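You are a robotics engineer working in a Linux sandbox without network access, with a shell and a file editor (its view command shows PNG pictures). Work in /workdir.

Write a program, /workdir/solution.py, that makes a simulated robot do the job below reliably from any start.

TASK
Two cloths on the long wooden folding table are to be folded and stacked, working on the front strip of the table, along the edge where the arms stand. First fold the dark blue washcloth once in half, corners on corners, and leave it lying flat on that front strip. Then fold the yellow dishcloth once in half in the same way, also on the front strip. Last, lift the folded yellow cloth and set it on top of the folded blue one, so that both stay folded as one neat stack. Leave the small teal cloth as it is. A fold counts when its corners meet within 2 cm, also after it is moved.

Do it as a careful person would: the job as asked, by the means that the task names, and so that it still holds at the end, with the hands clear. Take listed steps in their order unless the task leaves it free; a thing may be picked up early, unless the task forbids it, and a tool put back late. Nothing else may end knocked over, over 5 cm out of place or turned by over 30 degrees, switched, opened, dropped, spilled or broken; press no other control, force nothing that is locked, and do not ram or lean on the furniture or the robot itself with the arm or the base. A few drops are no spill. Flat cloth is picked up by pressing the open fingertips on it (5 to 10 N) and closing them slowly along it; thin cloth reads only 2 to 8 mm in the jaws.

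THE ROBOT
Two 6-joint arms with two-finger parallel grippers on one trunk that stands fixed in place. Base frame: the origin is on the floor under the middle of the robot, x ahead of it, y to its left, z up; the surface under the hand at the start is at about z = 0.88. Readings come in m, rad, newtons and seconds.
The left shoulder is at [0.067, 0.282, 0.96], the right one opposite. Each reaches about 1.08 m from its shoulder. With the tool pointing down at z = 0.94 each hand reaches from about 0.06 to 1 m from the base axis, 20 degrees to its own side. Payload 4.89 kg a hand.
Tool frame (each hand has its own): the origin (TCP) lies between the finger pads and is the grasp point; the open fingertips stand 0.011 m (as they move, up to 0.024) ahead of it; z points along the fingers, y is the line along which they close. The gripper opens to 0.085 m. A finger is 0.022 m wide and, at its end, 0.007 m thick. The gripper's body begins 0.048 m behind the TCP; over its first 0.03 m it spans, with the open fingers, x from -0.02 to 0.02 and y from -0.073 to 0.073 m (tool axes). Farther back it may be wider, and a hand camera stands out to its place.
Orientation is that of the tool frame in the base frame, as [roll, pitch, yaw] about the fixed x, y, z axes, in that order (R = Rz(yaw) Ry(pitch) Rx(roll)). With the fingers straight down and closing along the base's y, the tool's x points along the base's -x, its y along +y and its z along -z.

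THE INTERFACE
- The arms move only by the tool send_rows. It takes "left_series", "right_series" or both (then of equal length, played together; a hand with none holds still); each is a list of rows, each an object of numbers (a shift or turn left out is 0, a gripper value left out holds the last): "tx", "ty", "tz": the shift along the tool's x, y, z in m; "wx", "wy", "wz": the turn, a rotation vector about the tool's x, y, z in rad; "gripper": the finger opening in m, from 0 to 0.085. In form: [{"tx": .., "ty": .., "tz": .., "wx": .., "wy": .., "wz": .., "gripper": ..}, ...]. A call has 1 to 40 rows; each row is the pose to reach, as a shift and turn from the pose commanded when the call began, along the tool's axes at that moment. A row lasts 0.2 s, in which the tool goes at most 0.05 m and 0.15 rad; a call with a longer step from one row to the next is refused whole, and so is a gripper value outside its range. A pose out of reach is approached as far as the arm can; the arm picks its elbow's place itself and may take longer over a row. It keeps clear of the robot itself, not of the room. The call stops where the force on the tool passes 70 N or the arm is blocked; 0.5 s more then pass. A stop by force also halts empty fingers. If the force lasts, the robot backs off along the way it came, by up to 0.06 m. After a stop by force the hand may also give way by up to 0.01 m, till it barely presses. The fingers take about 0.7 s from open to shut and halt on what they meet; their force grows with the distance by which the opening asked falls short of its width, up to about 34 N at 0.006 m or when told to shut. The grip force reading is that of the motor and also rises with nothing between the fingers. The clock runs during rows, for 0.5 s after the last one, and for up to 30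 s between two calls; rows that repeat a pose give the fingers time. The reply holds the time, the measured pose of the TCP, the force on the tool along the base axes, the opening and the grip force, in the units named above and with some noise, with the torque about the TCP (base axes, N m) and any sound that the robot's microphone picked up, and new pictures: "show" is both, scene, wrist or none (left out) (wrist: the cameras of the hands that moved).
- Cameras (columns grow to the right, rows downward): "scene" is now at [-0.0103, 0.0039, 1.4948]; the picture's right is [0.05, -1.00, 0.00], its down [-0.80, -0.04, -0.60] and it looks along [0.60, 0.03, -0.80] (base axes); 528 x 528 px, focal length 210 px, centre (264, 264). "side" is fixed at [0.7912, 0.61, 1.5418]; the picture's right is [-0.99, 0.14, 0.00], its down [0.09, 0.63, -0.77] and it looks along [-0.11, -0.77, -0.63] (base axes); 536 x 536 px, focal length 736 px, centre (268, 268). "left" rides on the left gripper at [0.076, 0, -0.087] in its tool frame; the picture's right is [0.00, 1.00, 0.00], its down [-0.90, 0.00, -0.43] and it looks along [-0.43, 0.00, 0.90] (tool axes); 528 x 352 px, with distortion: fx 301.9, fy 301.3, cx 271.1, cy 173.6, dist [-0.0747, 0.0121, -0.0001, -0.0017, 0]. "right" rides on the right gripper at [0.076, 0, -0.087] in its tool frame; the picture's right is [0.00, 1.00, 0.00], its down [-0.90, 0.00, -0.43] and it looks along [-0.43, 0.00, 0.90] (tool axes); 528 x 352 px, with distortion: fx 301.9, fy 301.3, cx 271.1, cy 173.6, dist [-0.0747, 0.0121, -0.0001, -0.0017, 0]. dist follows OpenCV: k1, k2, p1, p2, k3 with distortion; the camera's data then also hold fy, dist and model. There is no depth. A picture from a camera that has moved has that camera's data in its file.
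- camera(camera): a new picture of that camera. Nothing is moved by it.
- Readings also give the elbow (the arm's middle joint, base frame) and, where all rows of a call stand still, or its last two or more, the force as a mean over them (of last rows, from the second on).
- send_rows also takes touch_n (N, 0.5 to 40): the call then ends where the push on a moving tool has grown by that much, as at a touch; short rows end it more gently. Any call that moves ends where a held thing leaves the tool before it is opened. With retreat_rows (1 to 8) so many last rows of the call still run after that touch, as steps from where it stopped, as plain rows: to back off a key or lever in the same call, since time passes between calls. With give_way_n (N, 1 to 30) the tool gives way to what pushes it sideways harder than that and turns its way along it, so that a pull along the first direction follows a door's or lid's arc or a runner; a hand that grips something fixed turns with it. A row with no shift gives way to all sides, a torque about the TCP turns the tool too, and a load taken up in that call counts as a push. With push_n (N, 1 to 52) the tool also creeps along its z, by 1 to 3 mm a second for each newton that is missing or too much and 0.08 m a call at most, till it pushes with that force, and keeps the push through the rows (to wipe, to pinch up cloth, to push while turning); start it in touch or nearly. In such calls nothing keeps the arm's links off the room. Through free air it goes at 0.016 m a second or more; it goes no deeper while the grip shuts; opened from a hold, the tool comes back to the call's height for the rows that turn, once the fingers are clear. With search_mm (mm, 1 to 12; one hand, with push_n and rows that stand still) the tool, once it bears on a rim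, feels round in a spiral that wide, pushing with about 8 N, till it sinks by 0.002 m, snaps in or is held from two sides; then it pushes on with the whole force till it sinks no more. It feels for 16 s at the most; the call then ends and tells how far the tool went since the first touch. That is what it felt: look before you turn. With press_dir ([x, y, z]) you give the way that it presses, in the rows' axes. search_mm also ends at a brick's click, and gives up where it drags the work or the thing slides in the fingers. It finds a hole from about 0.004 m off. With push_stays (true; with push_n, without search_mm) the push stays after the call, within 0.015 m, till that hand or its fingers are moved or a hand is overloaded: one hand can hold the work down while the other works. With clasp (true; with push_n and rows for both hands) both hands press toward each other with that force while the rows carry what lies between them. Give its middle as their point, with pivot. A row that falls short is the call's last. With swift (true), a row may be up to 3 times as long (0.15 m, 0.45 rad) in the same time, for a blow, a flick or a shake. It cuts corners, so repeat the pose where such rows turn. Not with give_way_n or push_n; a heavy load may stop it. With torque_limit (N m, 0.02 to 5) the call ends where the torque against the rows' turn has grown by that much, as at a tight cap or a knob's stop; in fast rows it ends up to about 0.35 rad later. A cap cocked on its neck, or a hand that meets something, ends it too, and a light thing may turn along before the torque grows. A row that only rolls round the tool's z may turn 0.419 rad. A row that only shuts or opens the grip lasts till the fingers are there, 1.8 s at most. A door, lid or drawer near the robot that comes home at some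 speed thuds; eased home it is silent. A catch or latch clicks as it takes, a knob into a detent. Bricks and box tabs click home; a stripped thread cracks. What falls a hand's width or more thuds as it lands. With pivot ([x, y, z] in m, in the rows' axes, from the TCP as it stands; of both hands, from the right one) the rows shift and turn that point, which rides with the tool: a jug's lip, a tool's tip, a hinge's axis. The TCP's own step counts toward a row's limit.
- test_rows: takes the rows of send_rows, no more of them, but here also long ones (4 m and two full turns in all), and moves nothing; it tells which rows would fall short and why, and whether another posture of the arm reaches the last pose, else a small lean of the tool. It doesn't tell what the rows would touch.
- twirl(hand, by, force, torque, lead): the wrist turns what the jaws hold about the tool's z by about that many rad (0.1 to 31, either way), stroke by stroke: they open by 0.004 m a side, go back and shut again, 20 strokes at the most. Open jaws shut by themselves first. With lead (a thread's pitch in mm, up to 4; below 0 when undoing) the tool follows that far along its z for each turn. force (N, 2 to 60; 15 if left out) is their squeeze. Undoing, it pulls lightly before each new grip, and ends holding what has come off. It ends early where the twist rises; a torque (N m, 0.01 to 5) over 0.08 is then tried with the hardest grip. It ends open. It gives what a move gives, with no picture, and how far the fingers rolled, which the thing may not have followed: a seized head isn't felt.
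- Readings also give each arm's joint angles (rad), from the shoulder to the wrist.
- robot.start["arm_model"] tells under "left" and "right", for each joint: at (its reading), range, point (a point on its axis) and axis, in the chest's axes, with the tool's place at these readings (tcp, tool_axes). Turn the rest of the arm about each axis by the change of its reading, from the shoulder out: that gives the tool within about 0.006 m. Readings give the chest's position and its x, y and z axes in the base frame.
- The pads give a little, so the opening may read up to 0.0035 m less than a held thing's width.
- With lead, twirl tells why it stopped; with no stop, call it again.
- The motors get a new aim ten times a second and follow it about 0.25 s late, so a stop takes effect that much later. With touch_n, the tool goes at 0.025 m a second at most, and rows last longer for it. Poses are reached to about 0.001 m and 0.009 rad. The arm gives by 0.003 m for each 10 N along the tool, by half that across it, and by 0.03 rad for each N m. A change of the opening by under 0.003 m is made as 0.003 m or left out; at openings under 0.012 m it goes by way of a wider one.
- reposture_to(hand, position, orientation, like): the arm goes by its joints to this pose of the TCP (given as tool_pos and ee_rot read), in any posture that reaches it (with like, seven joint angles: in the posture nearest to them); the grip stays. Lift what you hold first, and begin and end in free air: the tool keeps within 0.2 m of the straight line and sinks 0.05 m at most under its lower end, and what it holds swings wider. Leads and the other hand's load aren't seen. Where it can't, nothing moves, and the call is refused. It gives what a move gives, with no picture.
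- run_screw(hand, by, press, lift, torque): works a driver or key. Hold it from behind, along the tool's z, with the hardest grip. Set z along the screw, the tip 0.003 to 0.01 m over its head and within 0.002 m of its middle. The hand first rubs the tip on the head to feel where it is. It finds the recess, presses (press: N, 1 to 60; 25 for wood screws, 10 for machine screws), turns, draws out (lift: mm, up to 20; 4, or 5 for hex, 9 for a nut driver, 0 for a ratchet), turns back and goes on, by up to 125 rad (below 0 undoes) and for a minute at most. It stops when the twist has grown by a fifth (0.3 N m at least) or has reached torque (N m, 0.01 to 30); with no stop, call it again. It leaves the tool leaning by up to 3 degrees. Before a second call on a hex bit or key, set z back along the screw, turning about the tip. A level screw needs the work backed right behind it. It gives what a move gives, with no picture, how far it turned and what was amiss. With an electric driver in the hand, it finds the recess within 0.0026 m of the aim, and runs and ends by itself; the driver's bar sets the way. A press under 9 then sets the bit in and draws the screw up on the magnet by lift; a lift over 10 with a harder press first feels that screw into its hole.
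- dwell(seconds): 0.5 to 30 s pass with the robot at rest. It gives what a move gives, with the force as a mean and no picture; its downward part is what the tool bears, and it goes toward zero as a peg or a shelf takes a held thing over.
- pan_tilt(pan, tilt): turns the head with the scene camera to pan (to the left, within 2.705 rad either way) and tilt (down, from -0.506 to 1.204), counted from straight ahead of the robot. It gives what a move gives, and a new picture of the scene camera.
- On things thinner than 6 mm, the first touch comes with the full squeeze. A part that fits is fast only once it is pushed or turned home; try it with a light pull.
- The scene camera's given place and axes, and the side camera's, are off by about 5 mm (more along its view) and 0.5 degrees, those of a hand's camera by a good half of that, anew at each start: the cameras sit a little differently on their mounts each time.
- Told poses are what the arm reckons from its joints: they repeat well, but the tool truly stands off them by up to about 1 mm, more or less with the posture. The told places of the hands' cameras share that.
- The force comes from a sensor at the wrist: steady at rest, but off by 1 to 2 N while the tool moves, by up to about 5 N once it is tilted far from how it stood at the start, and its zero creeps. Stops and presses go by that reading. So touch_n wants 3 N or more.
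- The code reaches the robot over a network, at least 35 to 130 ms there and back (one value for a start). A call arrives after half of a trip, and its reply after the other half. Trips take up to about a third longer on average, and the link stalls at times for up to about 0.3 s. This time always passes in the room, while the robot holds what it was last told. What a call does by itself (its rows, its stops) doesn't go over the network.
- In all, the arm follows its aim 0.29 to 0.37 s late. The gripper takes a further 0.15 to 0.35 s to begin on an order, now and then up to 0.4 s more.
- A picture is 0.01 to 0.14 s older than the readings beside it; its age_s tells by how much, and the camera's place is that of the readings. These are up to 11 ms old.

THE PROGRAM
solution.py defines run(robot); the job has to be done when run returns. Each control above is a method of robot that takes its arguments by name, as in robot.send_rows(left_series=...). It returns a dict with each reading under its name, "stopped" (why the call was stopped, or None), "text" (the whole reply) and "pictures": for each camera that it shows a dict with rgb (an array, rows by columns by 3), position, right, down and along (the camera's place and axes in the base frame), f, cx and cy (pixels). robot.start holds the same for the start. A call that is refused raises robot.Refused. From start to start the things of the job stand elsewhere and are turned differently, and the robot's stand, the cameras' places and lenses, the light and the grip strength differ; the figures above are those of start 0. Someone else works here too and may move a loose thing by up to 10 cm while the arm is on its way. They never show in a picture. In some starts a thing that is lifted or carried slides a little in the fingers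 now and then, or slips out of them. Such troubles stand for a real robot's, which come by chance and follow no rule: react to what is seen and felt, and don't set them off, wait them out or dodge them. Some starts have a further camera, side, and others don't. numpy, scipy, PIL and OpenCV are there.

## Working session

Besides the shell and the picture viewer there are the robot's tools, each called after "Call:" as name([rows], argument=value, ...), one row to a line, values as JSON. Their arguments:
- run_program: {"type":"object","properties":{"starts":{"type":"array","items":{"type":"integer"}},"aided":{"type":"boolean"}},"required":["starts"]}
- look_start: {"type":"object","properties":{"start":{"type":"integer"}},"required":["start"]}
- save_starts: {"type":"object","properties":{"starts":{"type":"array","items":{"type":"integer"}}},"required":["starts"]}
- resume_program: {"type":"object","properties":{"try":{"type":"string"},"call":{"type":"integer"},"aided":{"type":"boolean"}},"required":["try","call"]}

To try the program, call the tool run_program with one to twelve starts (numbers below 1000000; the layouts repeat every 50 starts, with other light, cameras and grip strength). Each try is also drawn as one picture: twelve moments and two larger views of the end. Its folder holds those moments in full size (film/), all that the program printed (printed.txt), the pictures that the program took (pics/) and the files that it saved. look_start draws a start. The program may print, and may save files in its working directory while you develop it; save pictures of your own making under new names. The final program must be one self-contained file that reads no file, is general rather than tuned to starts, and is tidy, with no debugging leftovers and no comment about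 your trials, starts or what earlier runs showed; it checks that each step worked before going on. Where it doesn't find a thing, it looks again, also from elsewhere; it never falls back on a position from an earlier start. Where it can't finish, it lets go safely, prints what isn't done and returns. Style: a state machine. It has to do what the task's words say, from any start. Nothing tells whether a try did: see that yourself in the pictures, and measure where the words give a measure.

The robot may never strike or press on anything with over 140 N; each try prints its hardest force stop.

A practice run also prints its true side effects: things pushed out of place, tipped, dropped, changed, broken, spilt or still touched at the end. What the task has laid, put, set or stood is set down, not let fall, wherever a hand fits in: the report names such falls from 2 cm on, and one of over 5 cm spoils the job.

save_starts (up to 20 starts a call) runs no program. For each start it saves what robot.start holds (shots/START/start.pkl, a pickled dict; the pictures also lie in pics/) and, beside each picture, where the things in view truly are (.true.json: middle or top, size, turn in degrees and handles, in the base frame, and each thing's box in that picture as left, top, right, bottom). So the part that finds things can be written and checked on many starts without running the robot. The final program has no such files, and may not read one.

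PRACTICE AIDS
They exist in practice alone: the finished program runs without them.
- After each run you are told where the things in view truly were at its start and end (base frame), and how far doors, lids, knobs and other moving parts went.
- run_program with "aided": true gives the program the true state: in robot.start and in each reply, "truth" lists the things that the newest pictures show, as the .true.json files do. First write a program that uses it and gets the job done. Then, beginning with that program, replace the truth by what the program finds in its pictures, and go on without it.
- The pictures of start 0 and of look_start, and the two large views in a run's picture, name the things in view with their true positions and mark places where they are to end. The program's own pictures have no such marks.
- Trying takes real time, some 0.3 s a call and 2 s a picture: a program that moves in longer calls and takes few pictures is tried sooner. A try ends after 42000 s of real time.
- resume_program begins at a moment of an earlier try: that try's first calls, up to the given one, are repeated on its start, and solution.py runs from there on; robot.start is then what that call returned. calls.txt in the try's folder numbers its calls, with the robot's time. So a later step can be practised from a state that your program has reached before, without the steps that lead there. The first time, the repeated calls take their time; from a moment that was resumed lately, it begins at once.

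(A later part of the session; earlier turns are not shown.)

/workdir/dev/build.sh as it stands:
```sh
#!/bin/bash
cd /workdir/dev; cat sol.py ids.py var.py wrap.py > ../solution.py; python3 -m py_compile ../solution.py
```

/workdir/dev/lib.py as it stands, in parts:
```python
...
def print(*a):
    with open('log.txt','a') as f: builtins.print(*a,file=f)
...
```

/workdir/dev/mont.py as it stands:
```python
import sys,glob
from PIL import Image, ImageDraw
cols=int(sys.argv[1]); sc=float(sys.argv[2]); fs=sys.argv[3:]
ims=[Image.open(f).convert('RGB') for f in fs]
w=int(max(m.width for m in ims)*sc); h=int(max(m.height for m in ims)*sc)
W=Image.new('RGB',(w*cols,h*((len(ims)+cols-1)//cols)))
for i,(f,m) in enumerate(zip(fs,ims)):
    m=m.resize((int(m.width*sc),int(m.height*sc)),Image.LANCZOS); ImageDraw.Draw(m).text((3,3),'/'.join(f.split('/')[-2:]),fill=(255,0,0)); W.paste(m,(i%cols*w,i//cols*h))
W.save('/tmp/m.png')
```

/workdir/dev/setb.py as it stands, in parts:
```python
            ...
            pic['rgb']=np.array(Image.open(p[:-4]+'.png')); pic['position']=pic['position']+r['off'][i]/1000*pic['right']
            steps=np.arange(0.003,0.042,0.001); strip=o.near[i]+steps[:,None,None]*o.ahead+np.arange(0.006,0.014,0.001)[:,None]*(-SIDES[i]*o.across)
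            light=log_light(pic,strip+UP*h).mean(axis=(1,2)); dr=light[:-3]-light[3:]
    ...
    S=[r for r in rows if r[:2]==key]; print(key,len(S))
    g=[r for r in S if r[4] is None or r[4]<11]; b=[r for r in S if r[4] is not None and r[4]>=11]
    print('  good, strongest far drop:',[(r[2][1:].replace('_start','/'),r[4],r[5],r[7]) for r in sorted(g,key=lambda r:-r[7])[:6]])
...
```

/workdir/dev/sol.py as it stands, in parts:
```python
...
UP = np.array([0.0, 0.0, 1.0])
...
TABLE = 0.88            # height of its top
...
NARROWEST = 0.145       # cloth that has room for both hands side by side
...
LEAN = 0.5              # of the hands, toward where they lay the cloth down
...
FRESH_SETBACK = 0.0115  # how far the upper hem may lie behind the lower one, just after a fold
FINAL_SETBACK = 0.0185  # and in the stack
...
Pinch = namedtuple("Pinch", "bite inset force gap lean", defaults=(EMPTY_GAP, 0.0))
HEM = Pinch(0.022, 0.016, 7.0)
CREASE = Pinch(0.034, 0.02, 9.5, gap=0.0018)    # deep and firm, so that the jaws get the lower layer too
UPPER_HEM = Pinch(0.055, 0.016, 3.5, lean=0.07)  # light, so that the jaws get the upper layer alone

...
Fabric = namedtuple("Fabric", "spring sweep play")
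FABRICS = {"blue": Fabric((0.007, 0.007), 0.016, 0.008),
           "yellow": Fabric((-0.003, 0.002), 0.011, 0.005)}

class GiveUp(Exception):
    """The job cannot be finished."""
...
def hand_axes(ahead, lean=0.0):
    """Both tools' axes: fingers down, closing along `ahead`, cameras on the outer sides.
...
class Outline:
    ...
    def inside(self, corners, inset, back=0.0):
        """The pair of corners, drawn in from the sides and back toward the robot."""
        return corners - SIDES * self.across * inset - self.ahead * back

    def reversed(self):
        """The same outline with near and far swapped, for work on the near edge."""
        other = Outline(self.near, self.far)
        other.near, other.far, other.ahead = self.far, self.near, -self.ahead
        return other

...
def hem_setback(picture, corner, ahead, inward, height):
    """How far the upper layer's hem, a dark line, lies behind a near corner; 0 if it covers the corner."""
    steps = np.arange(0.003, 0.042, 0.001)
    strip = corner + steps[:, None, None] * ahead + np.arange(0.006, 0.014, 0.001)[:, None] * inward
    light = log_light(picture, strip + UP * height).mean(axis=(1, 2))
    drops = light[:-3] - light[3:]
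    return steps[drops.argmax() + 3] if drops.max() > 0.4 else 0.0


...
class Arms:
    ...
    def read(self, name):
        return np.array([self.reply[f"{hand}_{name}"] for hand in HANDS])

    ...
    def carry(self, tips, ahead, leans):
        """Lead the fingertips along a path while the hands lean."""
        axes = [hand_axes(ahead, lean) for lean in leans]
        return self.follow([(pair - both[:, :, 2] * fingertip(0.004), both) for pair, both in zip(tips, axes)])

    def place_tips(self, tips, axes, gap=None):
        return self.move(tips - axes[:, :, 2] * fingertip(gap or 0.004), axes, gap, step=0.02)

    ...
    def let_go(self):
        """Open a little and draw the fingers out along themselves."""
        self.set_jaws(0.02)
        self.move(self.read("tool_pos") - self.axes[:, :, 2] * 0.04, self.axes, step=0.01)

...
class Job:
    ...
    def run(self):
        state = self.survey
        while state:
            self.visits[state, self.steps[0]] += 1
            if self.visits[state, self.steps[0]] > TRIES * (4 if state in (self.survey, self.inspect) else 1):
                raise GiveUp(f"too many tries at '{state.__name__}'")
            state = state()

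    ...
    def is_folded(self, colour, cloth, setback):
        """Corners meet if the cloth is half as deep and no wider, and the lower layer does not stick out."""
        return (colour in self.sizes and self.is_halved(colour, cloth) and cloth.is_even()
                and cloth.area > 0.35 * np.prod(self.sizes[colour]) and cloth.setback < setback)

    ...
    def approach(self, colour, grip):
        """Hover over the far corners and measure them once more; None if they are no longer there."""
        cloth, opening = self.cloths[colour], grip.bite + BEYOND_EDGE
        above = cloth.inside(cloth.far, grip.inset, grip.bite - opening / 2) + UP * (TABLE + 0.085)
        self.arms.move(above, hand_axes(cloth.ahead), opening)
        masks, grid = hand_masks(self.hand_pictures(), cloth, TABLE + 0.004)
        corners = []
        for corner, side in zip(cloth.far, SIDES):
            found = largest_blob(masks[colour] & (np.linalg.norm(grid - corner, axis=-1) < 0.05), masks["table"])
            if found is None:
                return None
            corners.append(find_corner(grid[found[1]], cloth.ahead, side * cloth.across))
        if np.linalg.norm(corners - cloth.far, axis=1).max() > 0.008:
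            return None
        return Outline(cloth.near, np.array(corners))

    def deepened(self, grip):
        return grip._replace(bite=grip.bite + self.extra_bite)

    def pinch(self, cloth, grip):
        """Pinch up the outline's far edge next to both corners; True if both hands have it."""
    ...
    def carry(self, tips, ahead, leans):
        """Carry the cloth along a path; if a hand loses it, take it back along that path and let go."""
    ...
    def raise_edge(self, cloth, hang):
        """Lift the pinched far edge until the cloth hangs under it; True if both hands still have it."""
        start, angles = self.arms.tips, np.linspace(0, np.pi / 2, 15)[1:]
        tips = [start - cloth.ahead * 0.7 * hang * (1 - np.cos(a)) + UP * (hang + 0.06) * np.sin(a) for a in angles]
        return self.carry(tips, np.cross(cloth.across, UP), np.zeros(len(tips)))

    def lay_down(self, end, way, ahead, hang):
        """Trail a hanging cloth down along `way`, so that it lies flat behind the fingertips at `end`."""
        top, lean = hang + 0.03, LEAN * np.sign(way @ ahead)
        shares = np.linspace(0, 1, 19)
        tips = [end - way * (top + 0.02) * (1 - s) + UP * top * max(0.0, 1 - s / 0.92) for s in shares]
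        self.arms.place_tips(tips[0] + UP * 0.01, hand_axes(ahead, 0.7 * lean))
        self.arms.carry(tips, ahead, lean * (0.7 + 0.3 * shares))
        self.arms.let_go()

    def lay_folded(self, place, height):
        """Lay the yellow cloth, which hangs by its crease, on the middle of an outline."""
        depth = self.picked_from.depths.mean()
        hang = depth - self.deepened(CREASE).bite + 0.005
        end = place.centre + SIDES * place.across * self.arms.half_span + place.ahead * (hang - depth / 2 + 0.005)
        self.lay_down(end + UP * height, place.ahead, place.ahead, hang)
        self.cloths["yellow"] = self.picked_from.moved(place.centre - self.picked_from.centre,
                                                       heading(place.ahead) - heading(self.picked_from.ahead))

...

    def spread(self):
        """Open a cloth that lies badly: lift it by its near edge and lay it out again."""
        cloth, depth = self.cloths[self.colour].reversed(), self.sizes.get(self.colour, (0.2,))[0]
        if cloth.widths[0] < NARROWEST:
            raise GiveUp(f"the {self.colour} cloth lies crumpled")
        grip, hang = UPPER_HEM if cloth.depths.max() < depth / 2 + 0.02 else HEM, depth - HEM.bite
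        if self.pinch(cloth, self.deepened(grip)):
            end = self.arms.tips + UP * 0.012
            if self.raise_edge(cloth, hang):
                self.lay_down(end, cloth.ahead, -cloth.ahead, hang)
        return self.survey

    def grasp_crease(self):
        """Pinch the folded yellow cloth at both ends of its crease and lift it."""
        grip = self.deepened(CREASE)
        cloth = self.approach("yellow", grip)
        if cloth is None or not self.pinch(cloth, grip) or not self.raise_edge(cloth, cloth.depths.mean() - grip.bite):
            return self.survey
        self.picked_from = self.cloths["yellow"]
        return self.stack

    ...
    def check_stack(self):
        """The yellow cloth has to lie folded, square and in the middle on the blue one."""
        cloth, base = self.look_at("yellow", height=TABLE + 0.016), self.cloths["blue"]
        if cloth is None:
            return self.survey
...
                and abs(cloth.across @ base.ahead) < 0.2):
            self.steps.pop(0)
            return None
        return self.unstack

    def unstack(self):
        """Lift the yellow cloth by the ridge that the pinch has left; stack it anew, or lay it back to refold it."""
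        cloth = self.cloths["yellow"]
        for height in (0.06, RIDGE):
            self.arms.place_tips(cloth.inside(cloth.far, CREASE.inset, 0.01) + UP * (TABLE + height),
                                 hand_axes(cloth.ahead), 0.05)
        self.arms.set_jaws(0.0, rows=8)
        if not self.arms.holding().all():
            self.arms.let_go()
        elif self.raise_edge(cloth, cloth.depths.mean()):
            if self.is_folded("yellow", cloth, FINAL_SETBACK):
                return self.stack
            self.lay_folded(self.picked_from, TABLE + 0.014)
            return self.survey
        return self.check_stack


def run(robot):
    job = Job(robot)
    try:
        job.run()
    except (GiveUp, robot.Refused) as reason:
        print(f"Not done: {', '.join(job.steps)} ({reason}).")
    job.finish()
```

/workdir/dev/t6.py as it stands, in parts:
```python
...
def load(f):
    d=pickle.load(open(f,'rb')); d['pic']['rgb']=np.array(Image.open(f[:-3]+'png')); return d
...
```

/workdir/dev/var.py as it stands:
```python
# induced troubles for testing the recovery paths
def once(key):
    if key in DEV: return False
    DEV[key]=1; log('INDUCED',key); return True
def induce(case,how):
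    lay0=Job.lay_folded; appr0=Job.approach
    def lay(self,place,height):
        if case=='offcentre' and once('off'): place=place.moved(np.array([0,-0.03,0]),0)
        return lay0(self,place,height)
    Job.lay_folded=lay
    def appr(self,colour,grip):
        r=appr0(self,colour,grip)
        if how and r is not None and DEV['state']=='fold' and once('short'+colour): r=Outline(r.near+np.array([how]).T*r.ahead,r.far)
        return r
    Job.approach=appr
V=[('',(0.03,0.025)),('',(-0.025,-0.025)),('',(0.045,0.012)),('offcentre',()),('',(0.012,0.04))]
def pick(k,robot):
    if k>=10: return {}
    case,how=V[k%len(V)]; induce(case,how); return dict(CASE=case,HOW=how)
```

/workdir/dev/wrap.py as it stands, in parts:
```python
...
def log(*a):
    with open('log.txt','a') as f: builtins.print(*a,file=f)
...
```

```bash
cd /workdir/runs; sed -n '/STATE grasp_crease/,/STATE unstack/p' 018_start3/log.txt | cut -c1-200 | head -24; grep "'what': 'approach', 'state': 'grasp" 018_start0/log.txt | cut -c1-250; grep -A3 "STATE inspect \['stack" 018_start0/log.txt | grep NOTE | tail -1 | cut -c1-420; ls 018_start0/v*grasp_crease.png | head -4;  python3 ../dev/mont.py 4 0.6 018_start3/v2[1-4]*.png 018_start0/v2[01]_*.png $(ls 018_start0/v*grasp_crease.png | sed -n 3,4p)
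```

```text
STATE grasp_crease ['stack']
   [79.7] move [535, -195, 965] Fz=-0.4 g=45.5 gf=0.0 | [532, -328, 965] Fz=0.1 g=46.5 gf=0.0 
NOTE {'what': 'approach', 'state': 'grasp_crease', 'colour': 'yellow', 'depths': [93, 95], 'widths': [169, 173], 'near': [[453, -174], [448, -343]], 'far': [[546, -174], [543, -347]], 'setback': 0, 'f
   [81.3] move [535, -193, 922] Fz=-0.3 g=45.5 gf=0.1 | [532, -326, 922] Fz=-0.4 g=46.5 gf=0.1 
   [83.0] push [535, -193, 904] Fz=5.1 g=46.0 gf=0.8 | [532, -327, 905] Fz=0.1 g=46.5 gf=0.0 
   [84.7] push [534, -193, 904] Fz=9.4 g=46.7 gf=2.2 | [532, -326, 903] Fz=8.4 g=47.5 gf=1.8 
   [86.2] push [520, -193, 906] Fz=10.6 g=15.5 gf=0.6 | [518, -326, 906] Fz=8.6 g=13.5 gf=0.3 
   [88.6] push [514, -193, 907] Fz=10.3 g=3.2 gf=20.3 | [513, -326, 906] Fz=11.5 g=7.3 gf=9.2 
   [92.1] move [473, -191, 1021] Fz=-0.9 g=3.2 gf=20.5 | [471, -326, 1021] Fz=-0.2 g=6.7 gf=7.9 
STATE stack ['stack']
   [95.0] move [538, 104, 1049] Fz=-0.2 g=3.2 gf=20.3 | [541, -31, 1050] Fz=-0.3 g=6.7 gf=8.7 
NOTE {'what': 'look_at', 'state': 'stack', 'colour': 'blue', 'depths': [99, 99], 'widths': [196, 202], 'near': [[470, 134], [477, -62]], 'far': [[569, 138], [576, -64]], 'setback': 0, 'fill': 0.932, '
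INDUCED off
   [97.2] move [437, 70, 1030] Fz=-0.4 g=3.2 gf=20.1 | [442, -64, 1030] Fz=-0.5 g=6.5 gf=7.8 
   [101.7] move [556, 75, 923] Fz=-0.5 g=3.2 gf=20.1 | [560, -59, 923] Fz=-0.8 g=6.5 gf=7.3 
   [103.2] move [556, 75, 923] Fz=-0.7 g=20.5 gf=0.1 | [560, -59, 923] Fz=-0.8 g=20.5 gf=0.1 
   [104.9] move [575, 76, 958] Fz=-0.8 g=20.5 gf=0.0 | [579, -58, 958] Fz=-1.2 g=20.5 gf=0.0 
STATE check_stack ['stack']
   [106.6] move [521, 74, 1050] Fz=-0.3 g=0.0 gf=16.8 | [525, -62, 1050] Fz=-0.1 g=0.0 gf=18.3 
NOTE {'what': 'look_at', 'state': 'check_stack', 'colour': 'yellow', 'depths': [78, 89], 'widths': [171, 172], 'near': [[489, 99], [475, -72]], 'far': [[567, 91], [563, -81]], 'setback': 13, 'fill': 0
STATE unstack ['stack']
NOTE {'what': 'approach', 'state': 'grasp_crease', 'colour': 'yellow', 'depths': [99, 96], 'widths': [164, 170], 'near': [[426, -170], [409, -334]], 'far': [[524, -181], [504, -350]], 'setback': 0, 'fill': 0.0, 'area': 0.0, 'size': [195, 165], 'off':
NOTE {'what': 'approach', 'state': 'grasp_crease', 'colour': 'yellow', 'found': False}
NOTE {'what': 'approach', 'state': 'grasp_crease', 'colour': 'yellow', 'found': False}
NOTE {'what': 'approach', 'state': 'grasp_crease', 'colour': 'yellow', 'found': False}
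NOTE {'what': 'look_at', 'state': 'inspect', 'colour': 'yellow', 'depths': [84, 74], 'widths': [160, 167], 'near': [[438, -178], [425, -337]], 'far': [[522, -186], [497, -351]], 'setback': 0, 'fill': 0.914, 'area': 0.427, 'size': [195, 165], 'off': [-0.8, -0.8], 'true': [[435, -178, 887], [428, -343, 889], [429, -339, 884], [444, -176, 886]], 'gap': [[9, 2, -1], [1, 4, -5]], 'top': 0.901, 'centre': [468, -264, 885]}
018_start0/v26_left_grasp_crease.png
018_start0/v27_right_grasp_crease.png
018_start0/v46_left_grasp_crease.png
018_start0/v47_right_grasp_crease.png
```

View /tmp/m.png

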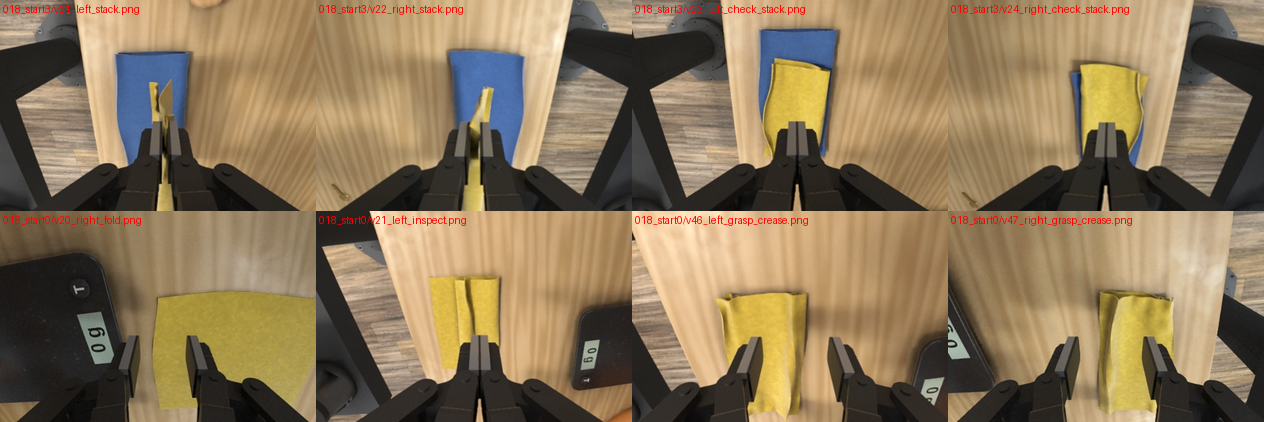

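```bash
cd /workdir/runs; cat > ../dev/grips.py <<'E'
import sys,glob,pickle,re,numpy as np
rows=[]
for pat in sys.argv[1:]:
  for d in sorted(glob.glob(f'/workdir/runs/{pat}*')):
    R=pickle.load(open(d+'/rec.pkl','rb')); L=open(d+'/log.txt').read()
    pre=L.split('STATE check_stack')[0]
    if pre.count('STATE grasp_crease')!=1 or pre.count('STATE fold')!=2 or 'spread' in pre or 'short' in pre or 'INDUCED slip' in pre: continue
    f=[r for r in R if r.get('what')=='look_at' and r['colour']=='yellow' and r['state']=='inspect' and 'gap' in r and max(r['depths'])<150]
    s=[r for r in R if r.get('state')=='check_stack' and 'gap' in r]
    if not f or not s: continue
    v={k:x for k,x in R[0].items() if k not in('what','id')}
    g=re.findall(r'g=(-?[\d.]+) gf=(\S+) \|.*g=(-?[\d.]+) gf=(\S+)',pre.split('STATE stack')[-1])[0]
    for i in(0,1): rows.append((str(list(v.values()))[:28],d.split('/')[-1][1:].replace('_start','/'),'LR'[i],float(g[2*i]),float(g[2*i+1]),f[0]['gap'][i][0],s[0]['gap'][i][0]-f[0]['gap'][i][0],s[0]['depths'][i]-f[0]['depths'][i]))
import itertools
for k,G in itertools.groupby(sorted(rows),key=lambda r:r[0]):
    print(k); print('   '+'  '.join(f"{r[1]}{r[2]} g{r[3]} f{r[4]:.0f} {r[5]}{r[6]:+d} D{r[7]};" for r in G))
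E
python3 ../dev/grips.py 014 016 017 018
```

```text
['moved']
   16/3L g3.5 f22 5+6 D-14;  16/3R g4.0 f3 -1+3 D-17;
['offcentre', '', 0.022]
   17/3L g3.5 f22 6+5 D-16;  17/3R g3.2 f22 2+1 D-13;
['offcentre', '', 0.026]
   17/5L g2.9 f38 0+5 D-18;  17/5R g4.1 f9 -4+0 D-19;
['offcentre', ()]
   18/3L g3.2 f20 -1+0 D-15;  18/3R g6.7 f9 -3+19 D-5;  18/8L g4.0 f3 0+3 D-15;  18/8R g6.4 f5 -1+2 D-13;
['offcentre']
   16/5L g3.6 f4 -2+8 D-15;  16/5R g5.3 f8 -4+0 D-14;
[0.028, -0.04]
   14/16L g6.4 f17 6+19 D3;  14/16R g6.4 f3 2+12 D0;  14/17L g3.6 f15 -2+3 D-18;  14/17R g2.1 f41 -1+24 D-4;  14/19L g2.4 f18 6+22 D0;  14/19R g2.7 f43 2-1 D-15;  14/67L g5.9 f18 4+0 D-15;  14/67R g5.9 f8 -1+1 D-13;  14/69L g2.4 f45 5-1 D-22;  14/69R g2.7 f45 -8+5 D-13;
[0.035, 0.0]
   14/15L g6.0 f13 10+5 D-17;  14/15R g3.1 f39 1-3 D-18;  14/18L g3.3 f30 1+4 D-18;  14/18R g3.5 f31 -3-1 D-16;  14/56L g6.5 f12 -1+2 D-16;  14/56R g2.9 f42 -9+0 D-18;  14/66L g4.8 f8 2+2 D-15;  14/66R g3.6 f7 -1-2 D-19;  14/68L g3.6 f10 -1+4 D-18;  14/68R g4.5 f5 -1+0 D-17;
```

```bash
cd /workdir/dev && python3 - <<'E'
s=open('sol.py').read()
def rep(a,b):
    global s
    assert s.count(a)==1,(s.count(a),a); s=s.replace(a,b)
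a=s.index('    def unstack('); b=s.index('def run(robot)')
s=s[:a].rstrip()+'\n\n\n'+s[b:]
rep('''        if (self.is_folded("yellow", cloth, FINAL_SETBACK) and np.linalg.norm(cloth.centre - base.centre) < 0.025
                and abs(cloth.across @ base.ahead) < 0.2):
            self.steps.pop(0)
            return None
        return self.unstack
''','''        if not self.is_folded("yellow", cloth, FINAL_SETBACK):
            raise GiveUp("the yellow cloth's corners have come apart on the stack")
        if np.linalg.norm(cloth.centre - base.centre) > 0.025 or abs(cloth.across @ base.ahead) > 0.2:
            raise GiveUp("the yellow cloth lies askew on the blue one")
        self.steps.pop(0)
        return None
''')
rep('''RIDGE = 0.022           # a height at which the jaws get the stack's upper cloth alone
''','')
a=s.index('    def spread('); b=s.index('    def grasp_crease(')
s=s[:a]+'''    def spread(self):
        """Open a cloth that lies badly: lift it by one layer of its near edge and lay it out again."""
        cloth = self.cloths[self.colour]
        if cloth.widths[0] < NARROWEST:
            raise GiveUp(f"the {self.colour} cloth lies crumpled")
        edge, hang = cloth.reversed(), self.sizes.get(self.colour, (0.2,))[0] - HEM.bite
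        if self.pinch(edge, self.deepened(UPPER_HEM if cloth.setback else HEM)) and self.raise_edge(edge, hang):
            self.lay_down(cloth.inside(cloth.near, HEM.inset, -hang) + UP * (TABLE + 0.014), cloth.ahead, hang)
        return self.survey

'''+s[b:]
a=s.index('    def lay_down('); b=s.index('    def lay_folded(')
s=s[:a]+'''    def lay_down(self, end, ahead, hang):
        """Trail a hanging cloth down along `ahead`, so that it lies flat behind the fingertips at `end`."""
        top, shares = hang + 0.03, np.linspace(0, 1, 19)
        tips = [end - ahead * (top + 0.02) * (1 - s) + UP * top * max(0.0, 1 - s / 0.92) for s in shares]
        leans = LEAN * (0.7 + 0.3 * shares)
        self.arms.place_tips(tips[0] + UP * 0.01, hand_axes(ahead, leans[0]))
        self.arms.carry(tips, ahead, leans)
        self.arms.let_go()

'''+s[b:]
rep('''place.ahead, place.ahead, hang)''','''place.ahead, hang)''')
rep('''Fabric((-0.003, 0.002), 0.011, 0.005)''','''Fabric((-0.007, 0.001), 0.011, 0.006)''')
rep('''axis=1).max() > 0.008:''','''axis=1).max() > 0.012:''')
rep('''UPPER_HEM = Pinch(0.055, 0.016, 3.5, lean=0.07)''','''UPPER_HEM = Pinch(0.045, 0.016, 3.5, lean=0.1) ''')
open('sol.py','w').write(s)
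E
sed -i 's/steps=np.arange(0.003,0.042,0.001)/steps=np.arange(0.003,0.062,0.001)/; s/if r\[4\] is None or r\[4\]<11/if r[4] is None or -20<r[4]<11/; s/r\[4\] is not None and r\[4\]>=11/r[4] is not None and r[4]>=35/' setb.py; python3 setb.py 013 014 015 016 018 | cut -c1-500
```

```text
('blue', 'inspect') 100
  good, strongest far drop: [('18/1', 5, 17, 0.11), ('14/16', 1, 15, 0.07), ('18/0', 7, 12, 0.07), ('13/100', -2, 42, 0.06), ('13/16', 6, 13, 0.06), ('14/56', 5, 24, 0.06)]
  dx>=11 (dx,sb,drop): [(169, 9, 0.11)]
('blue', 'stack') 90
  good, strongest far drop: [('18/6', -15, 18, 0.12), ('18/1', 5, 20, 0.09), ('18/0', 7, 12, 0.06), ('14/17', 3, 16, 0.05), ('14/56', 5, 16, 0.05), ('15/101', None, 6, 0.05)]
  dx>=11 (dx,sb,drop): []
('yellow', 'check_stack') 90
  good, strongest far drop: [('15/101', None, 13, 0.93), ('15/108', None, 12, 0.87), ('15/106', None, 10, 0.3), ('18/6', -18, 6, 0.23), ('16/2', -9, 13, 0.19), ('15/101', None, 11, 0.17)]
  dx>=11 (dx,sb,drop): []
('yellow', 'inspect') 208
  good, strongest far drop: [('18/0', 1, 61, 0.63), ('18/0', 1, 61, 0.62), ('18/0', 1, 60, 0.61), ('18/0', 1, 60, 0.58), ('18/0', 1, 61, 0.53), ('16/4', 6, 37, 0.3)]
  dx>=11 (dx,sb,drop): [(51, 52, 0.8), (51, 52, 0.84), (52, 52, 1.01), (52, 53, 1.03), (54, 55, 0.99), (54, 55, 1.28), (57, 55, 0.79), (57, 57, 0.72)]
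```

```bash
cd /workdir/dev && sed -i 's/steps = np.arange(0.003, 0.042, 0.001)/steps = np.arange(0.003, 0.059, 0.001)/' sol.py && cp var.py var_induce.py && echo 'def pick(k,robot): return {}' > var.py && ./build.sh
```

```text
(no output)
```

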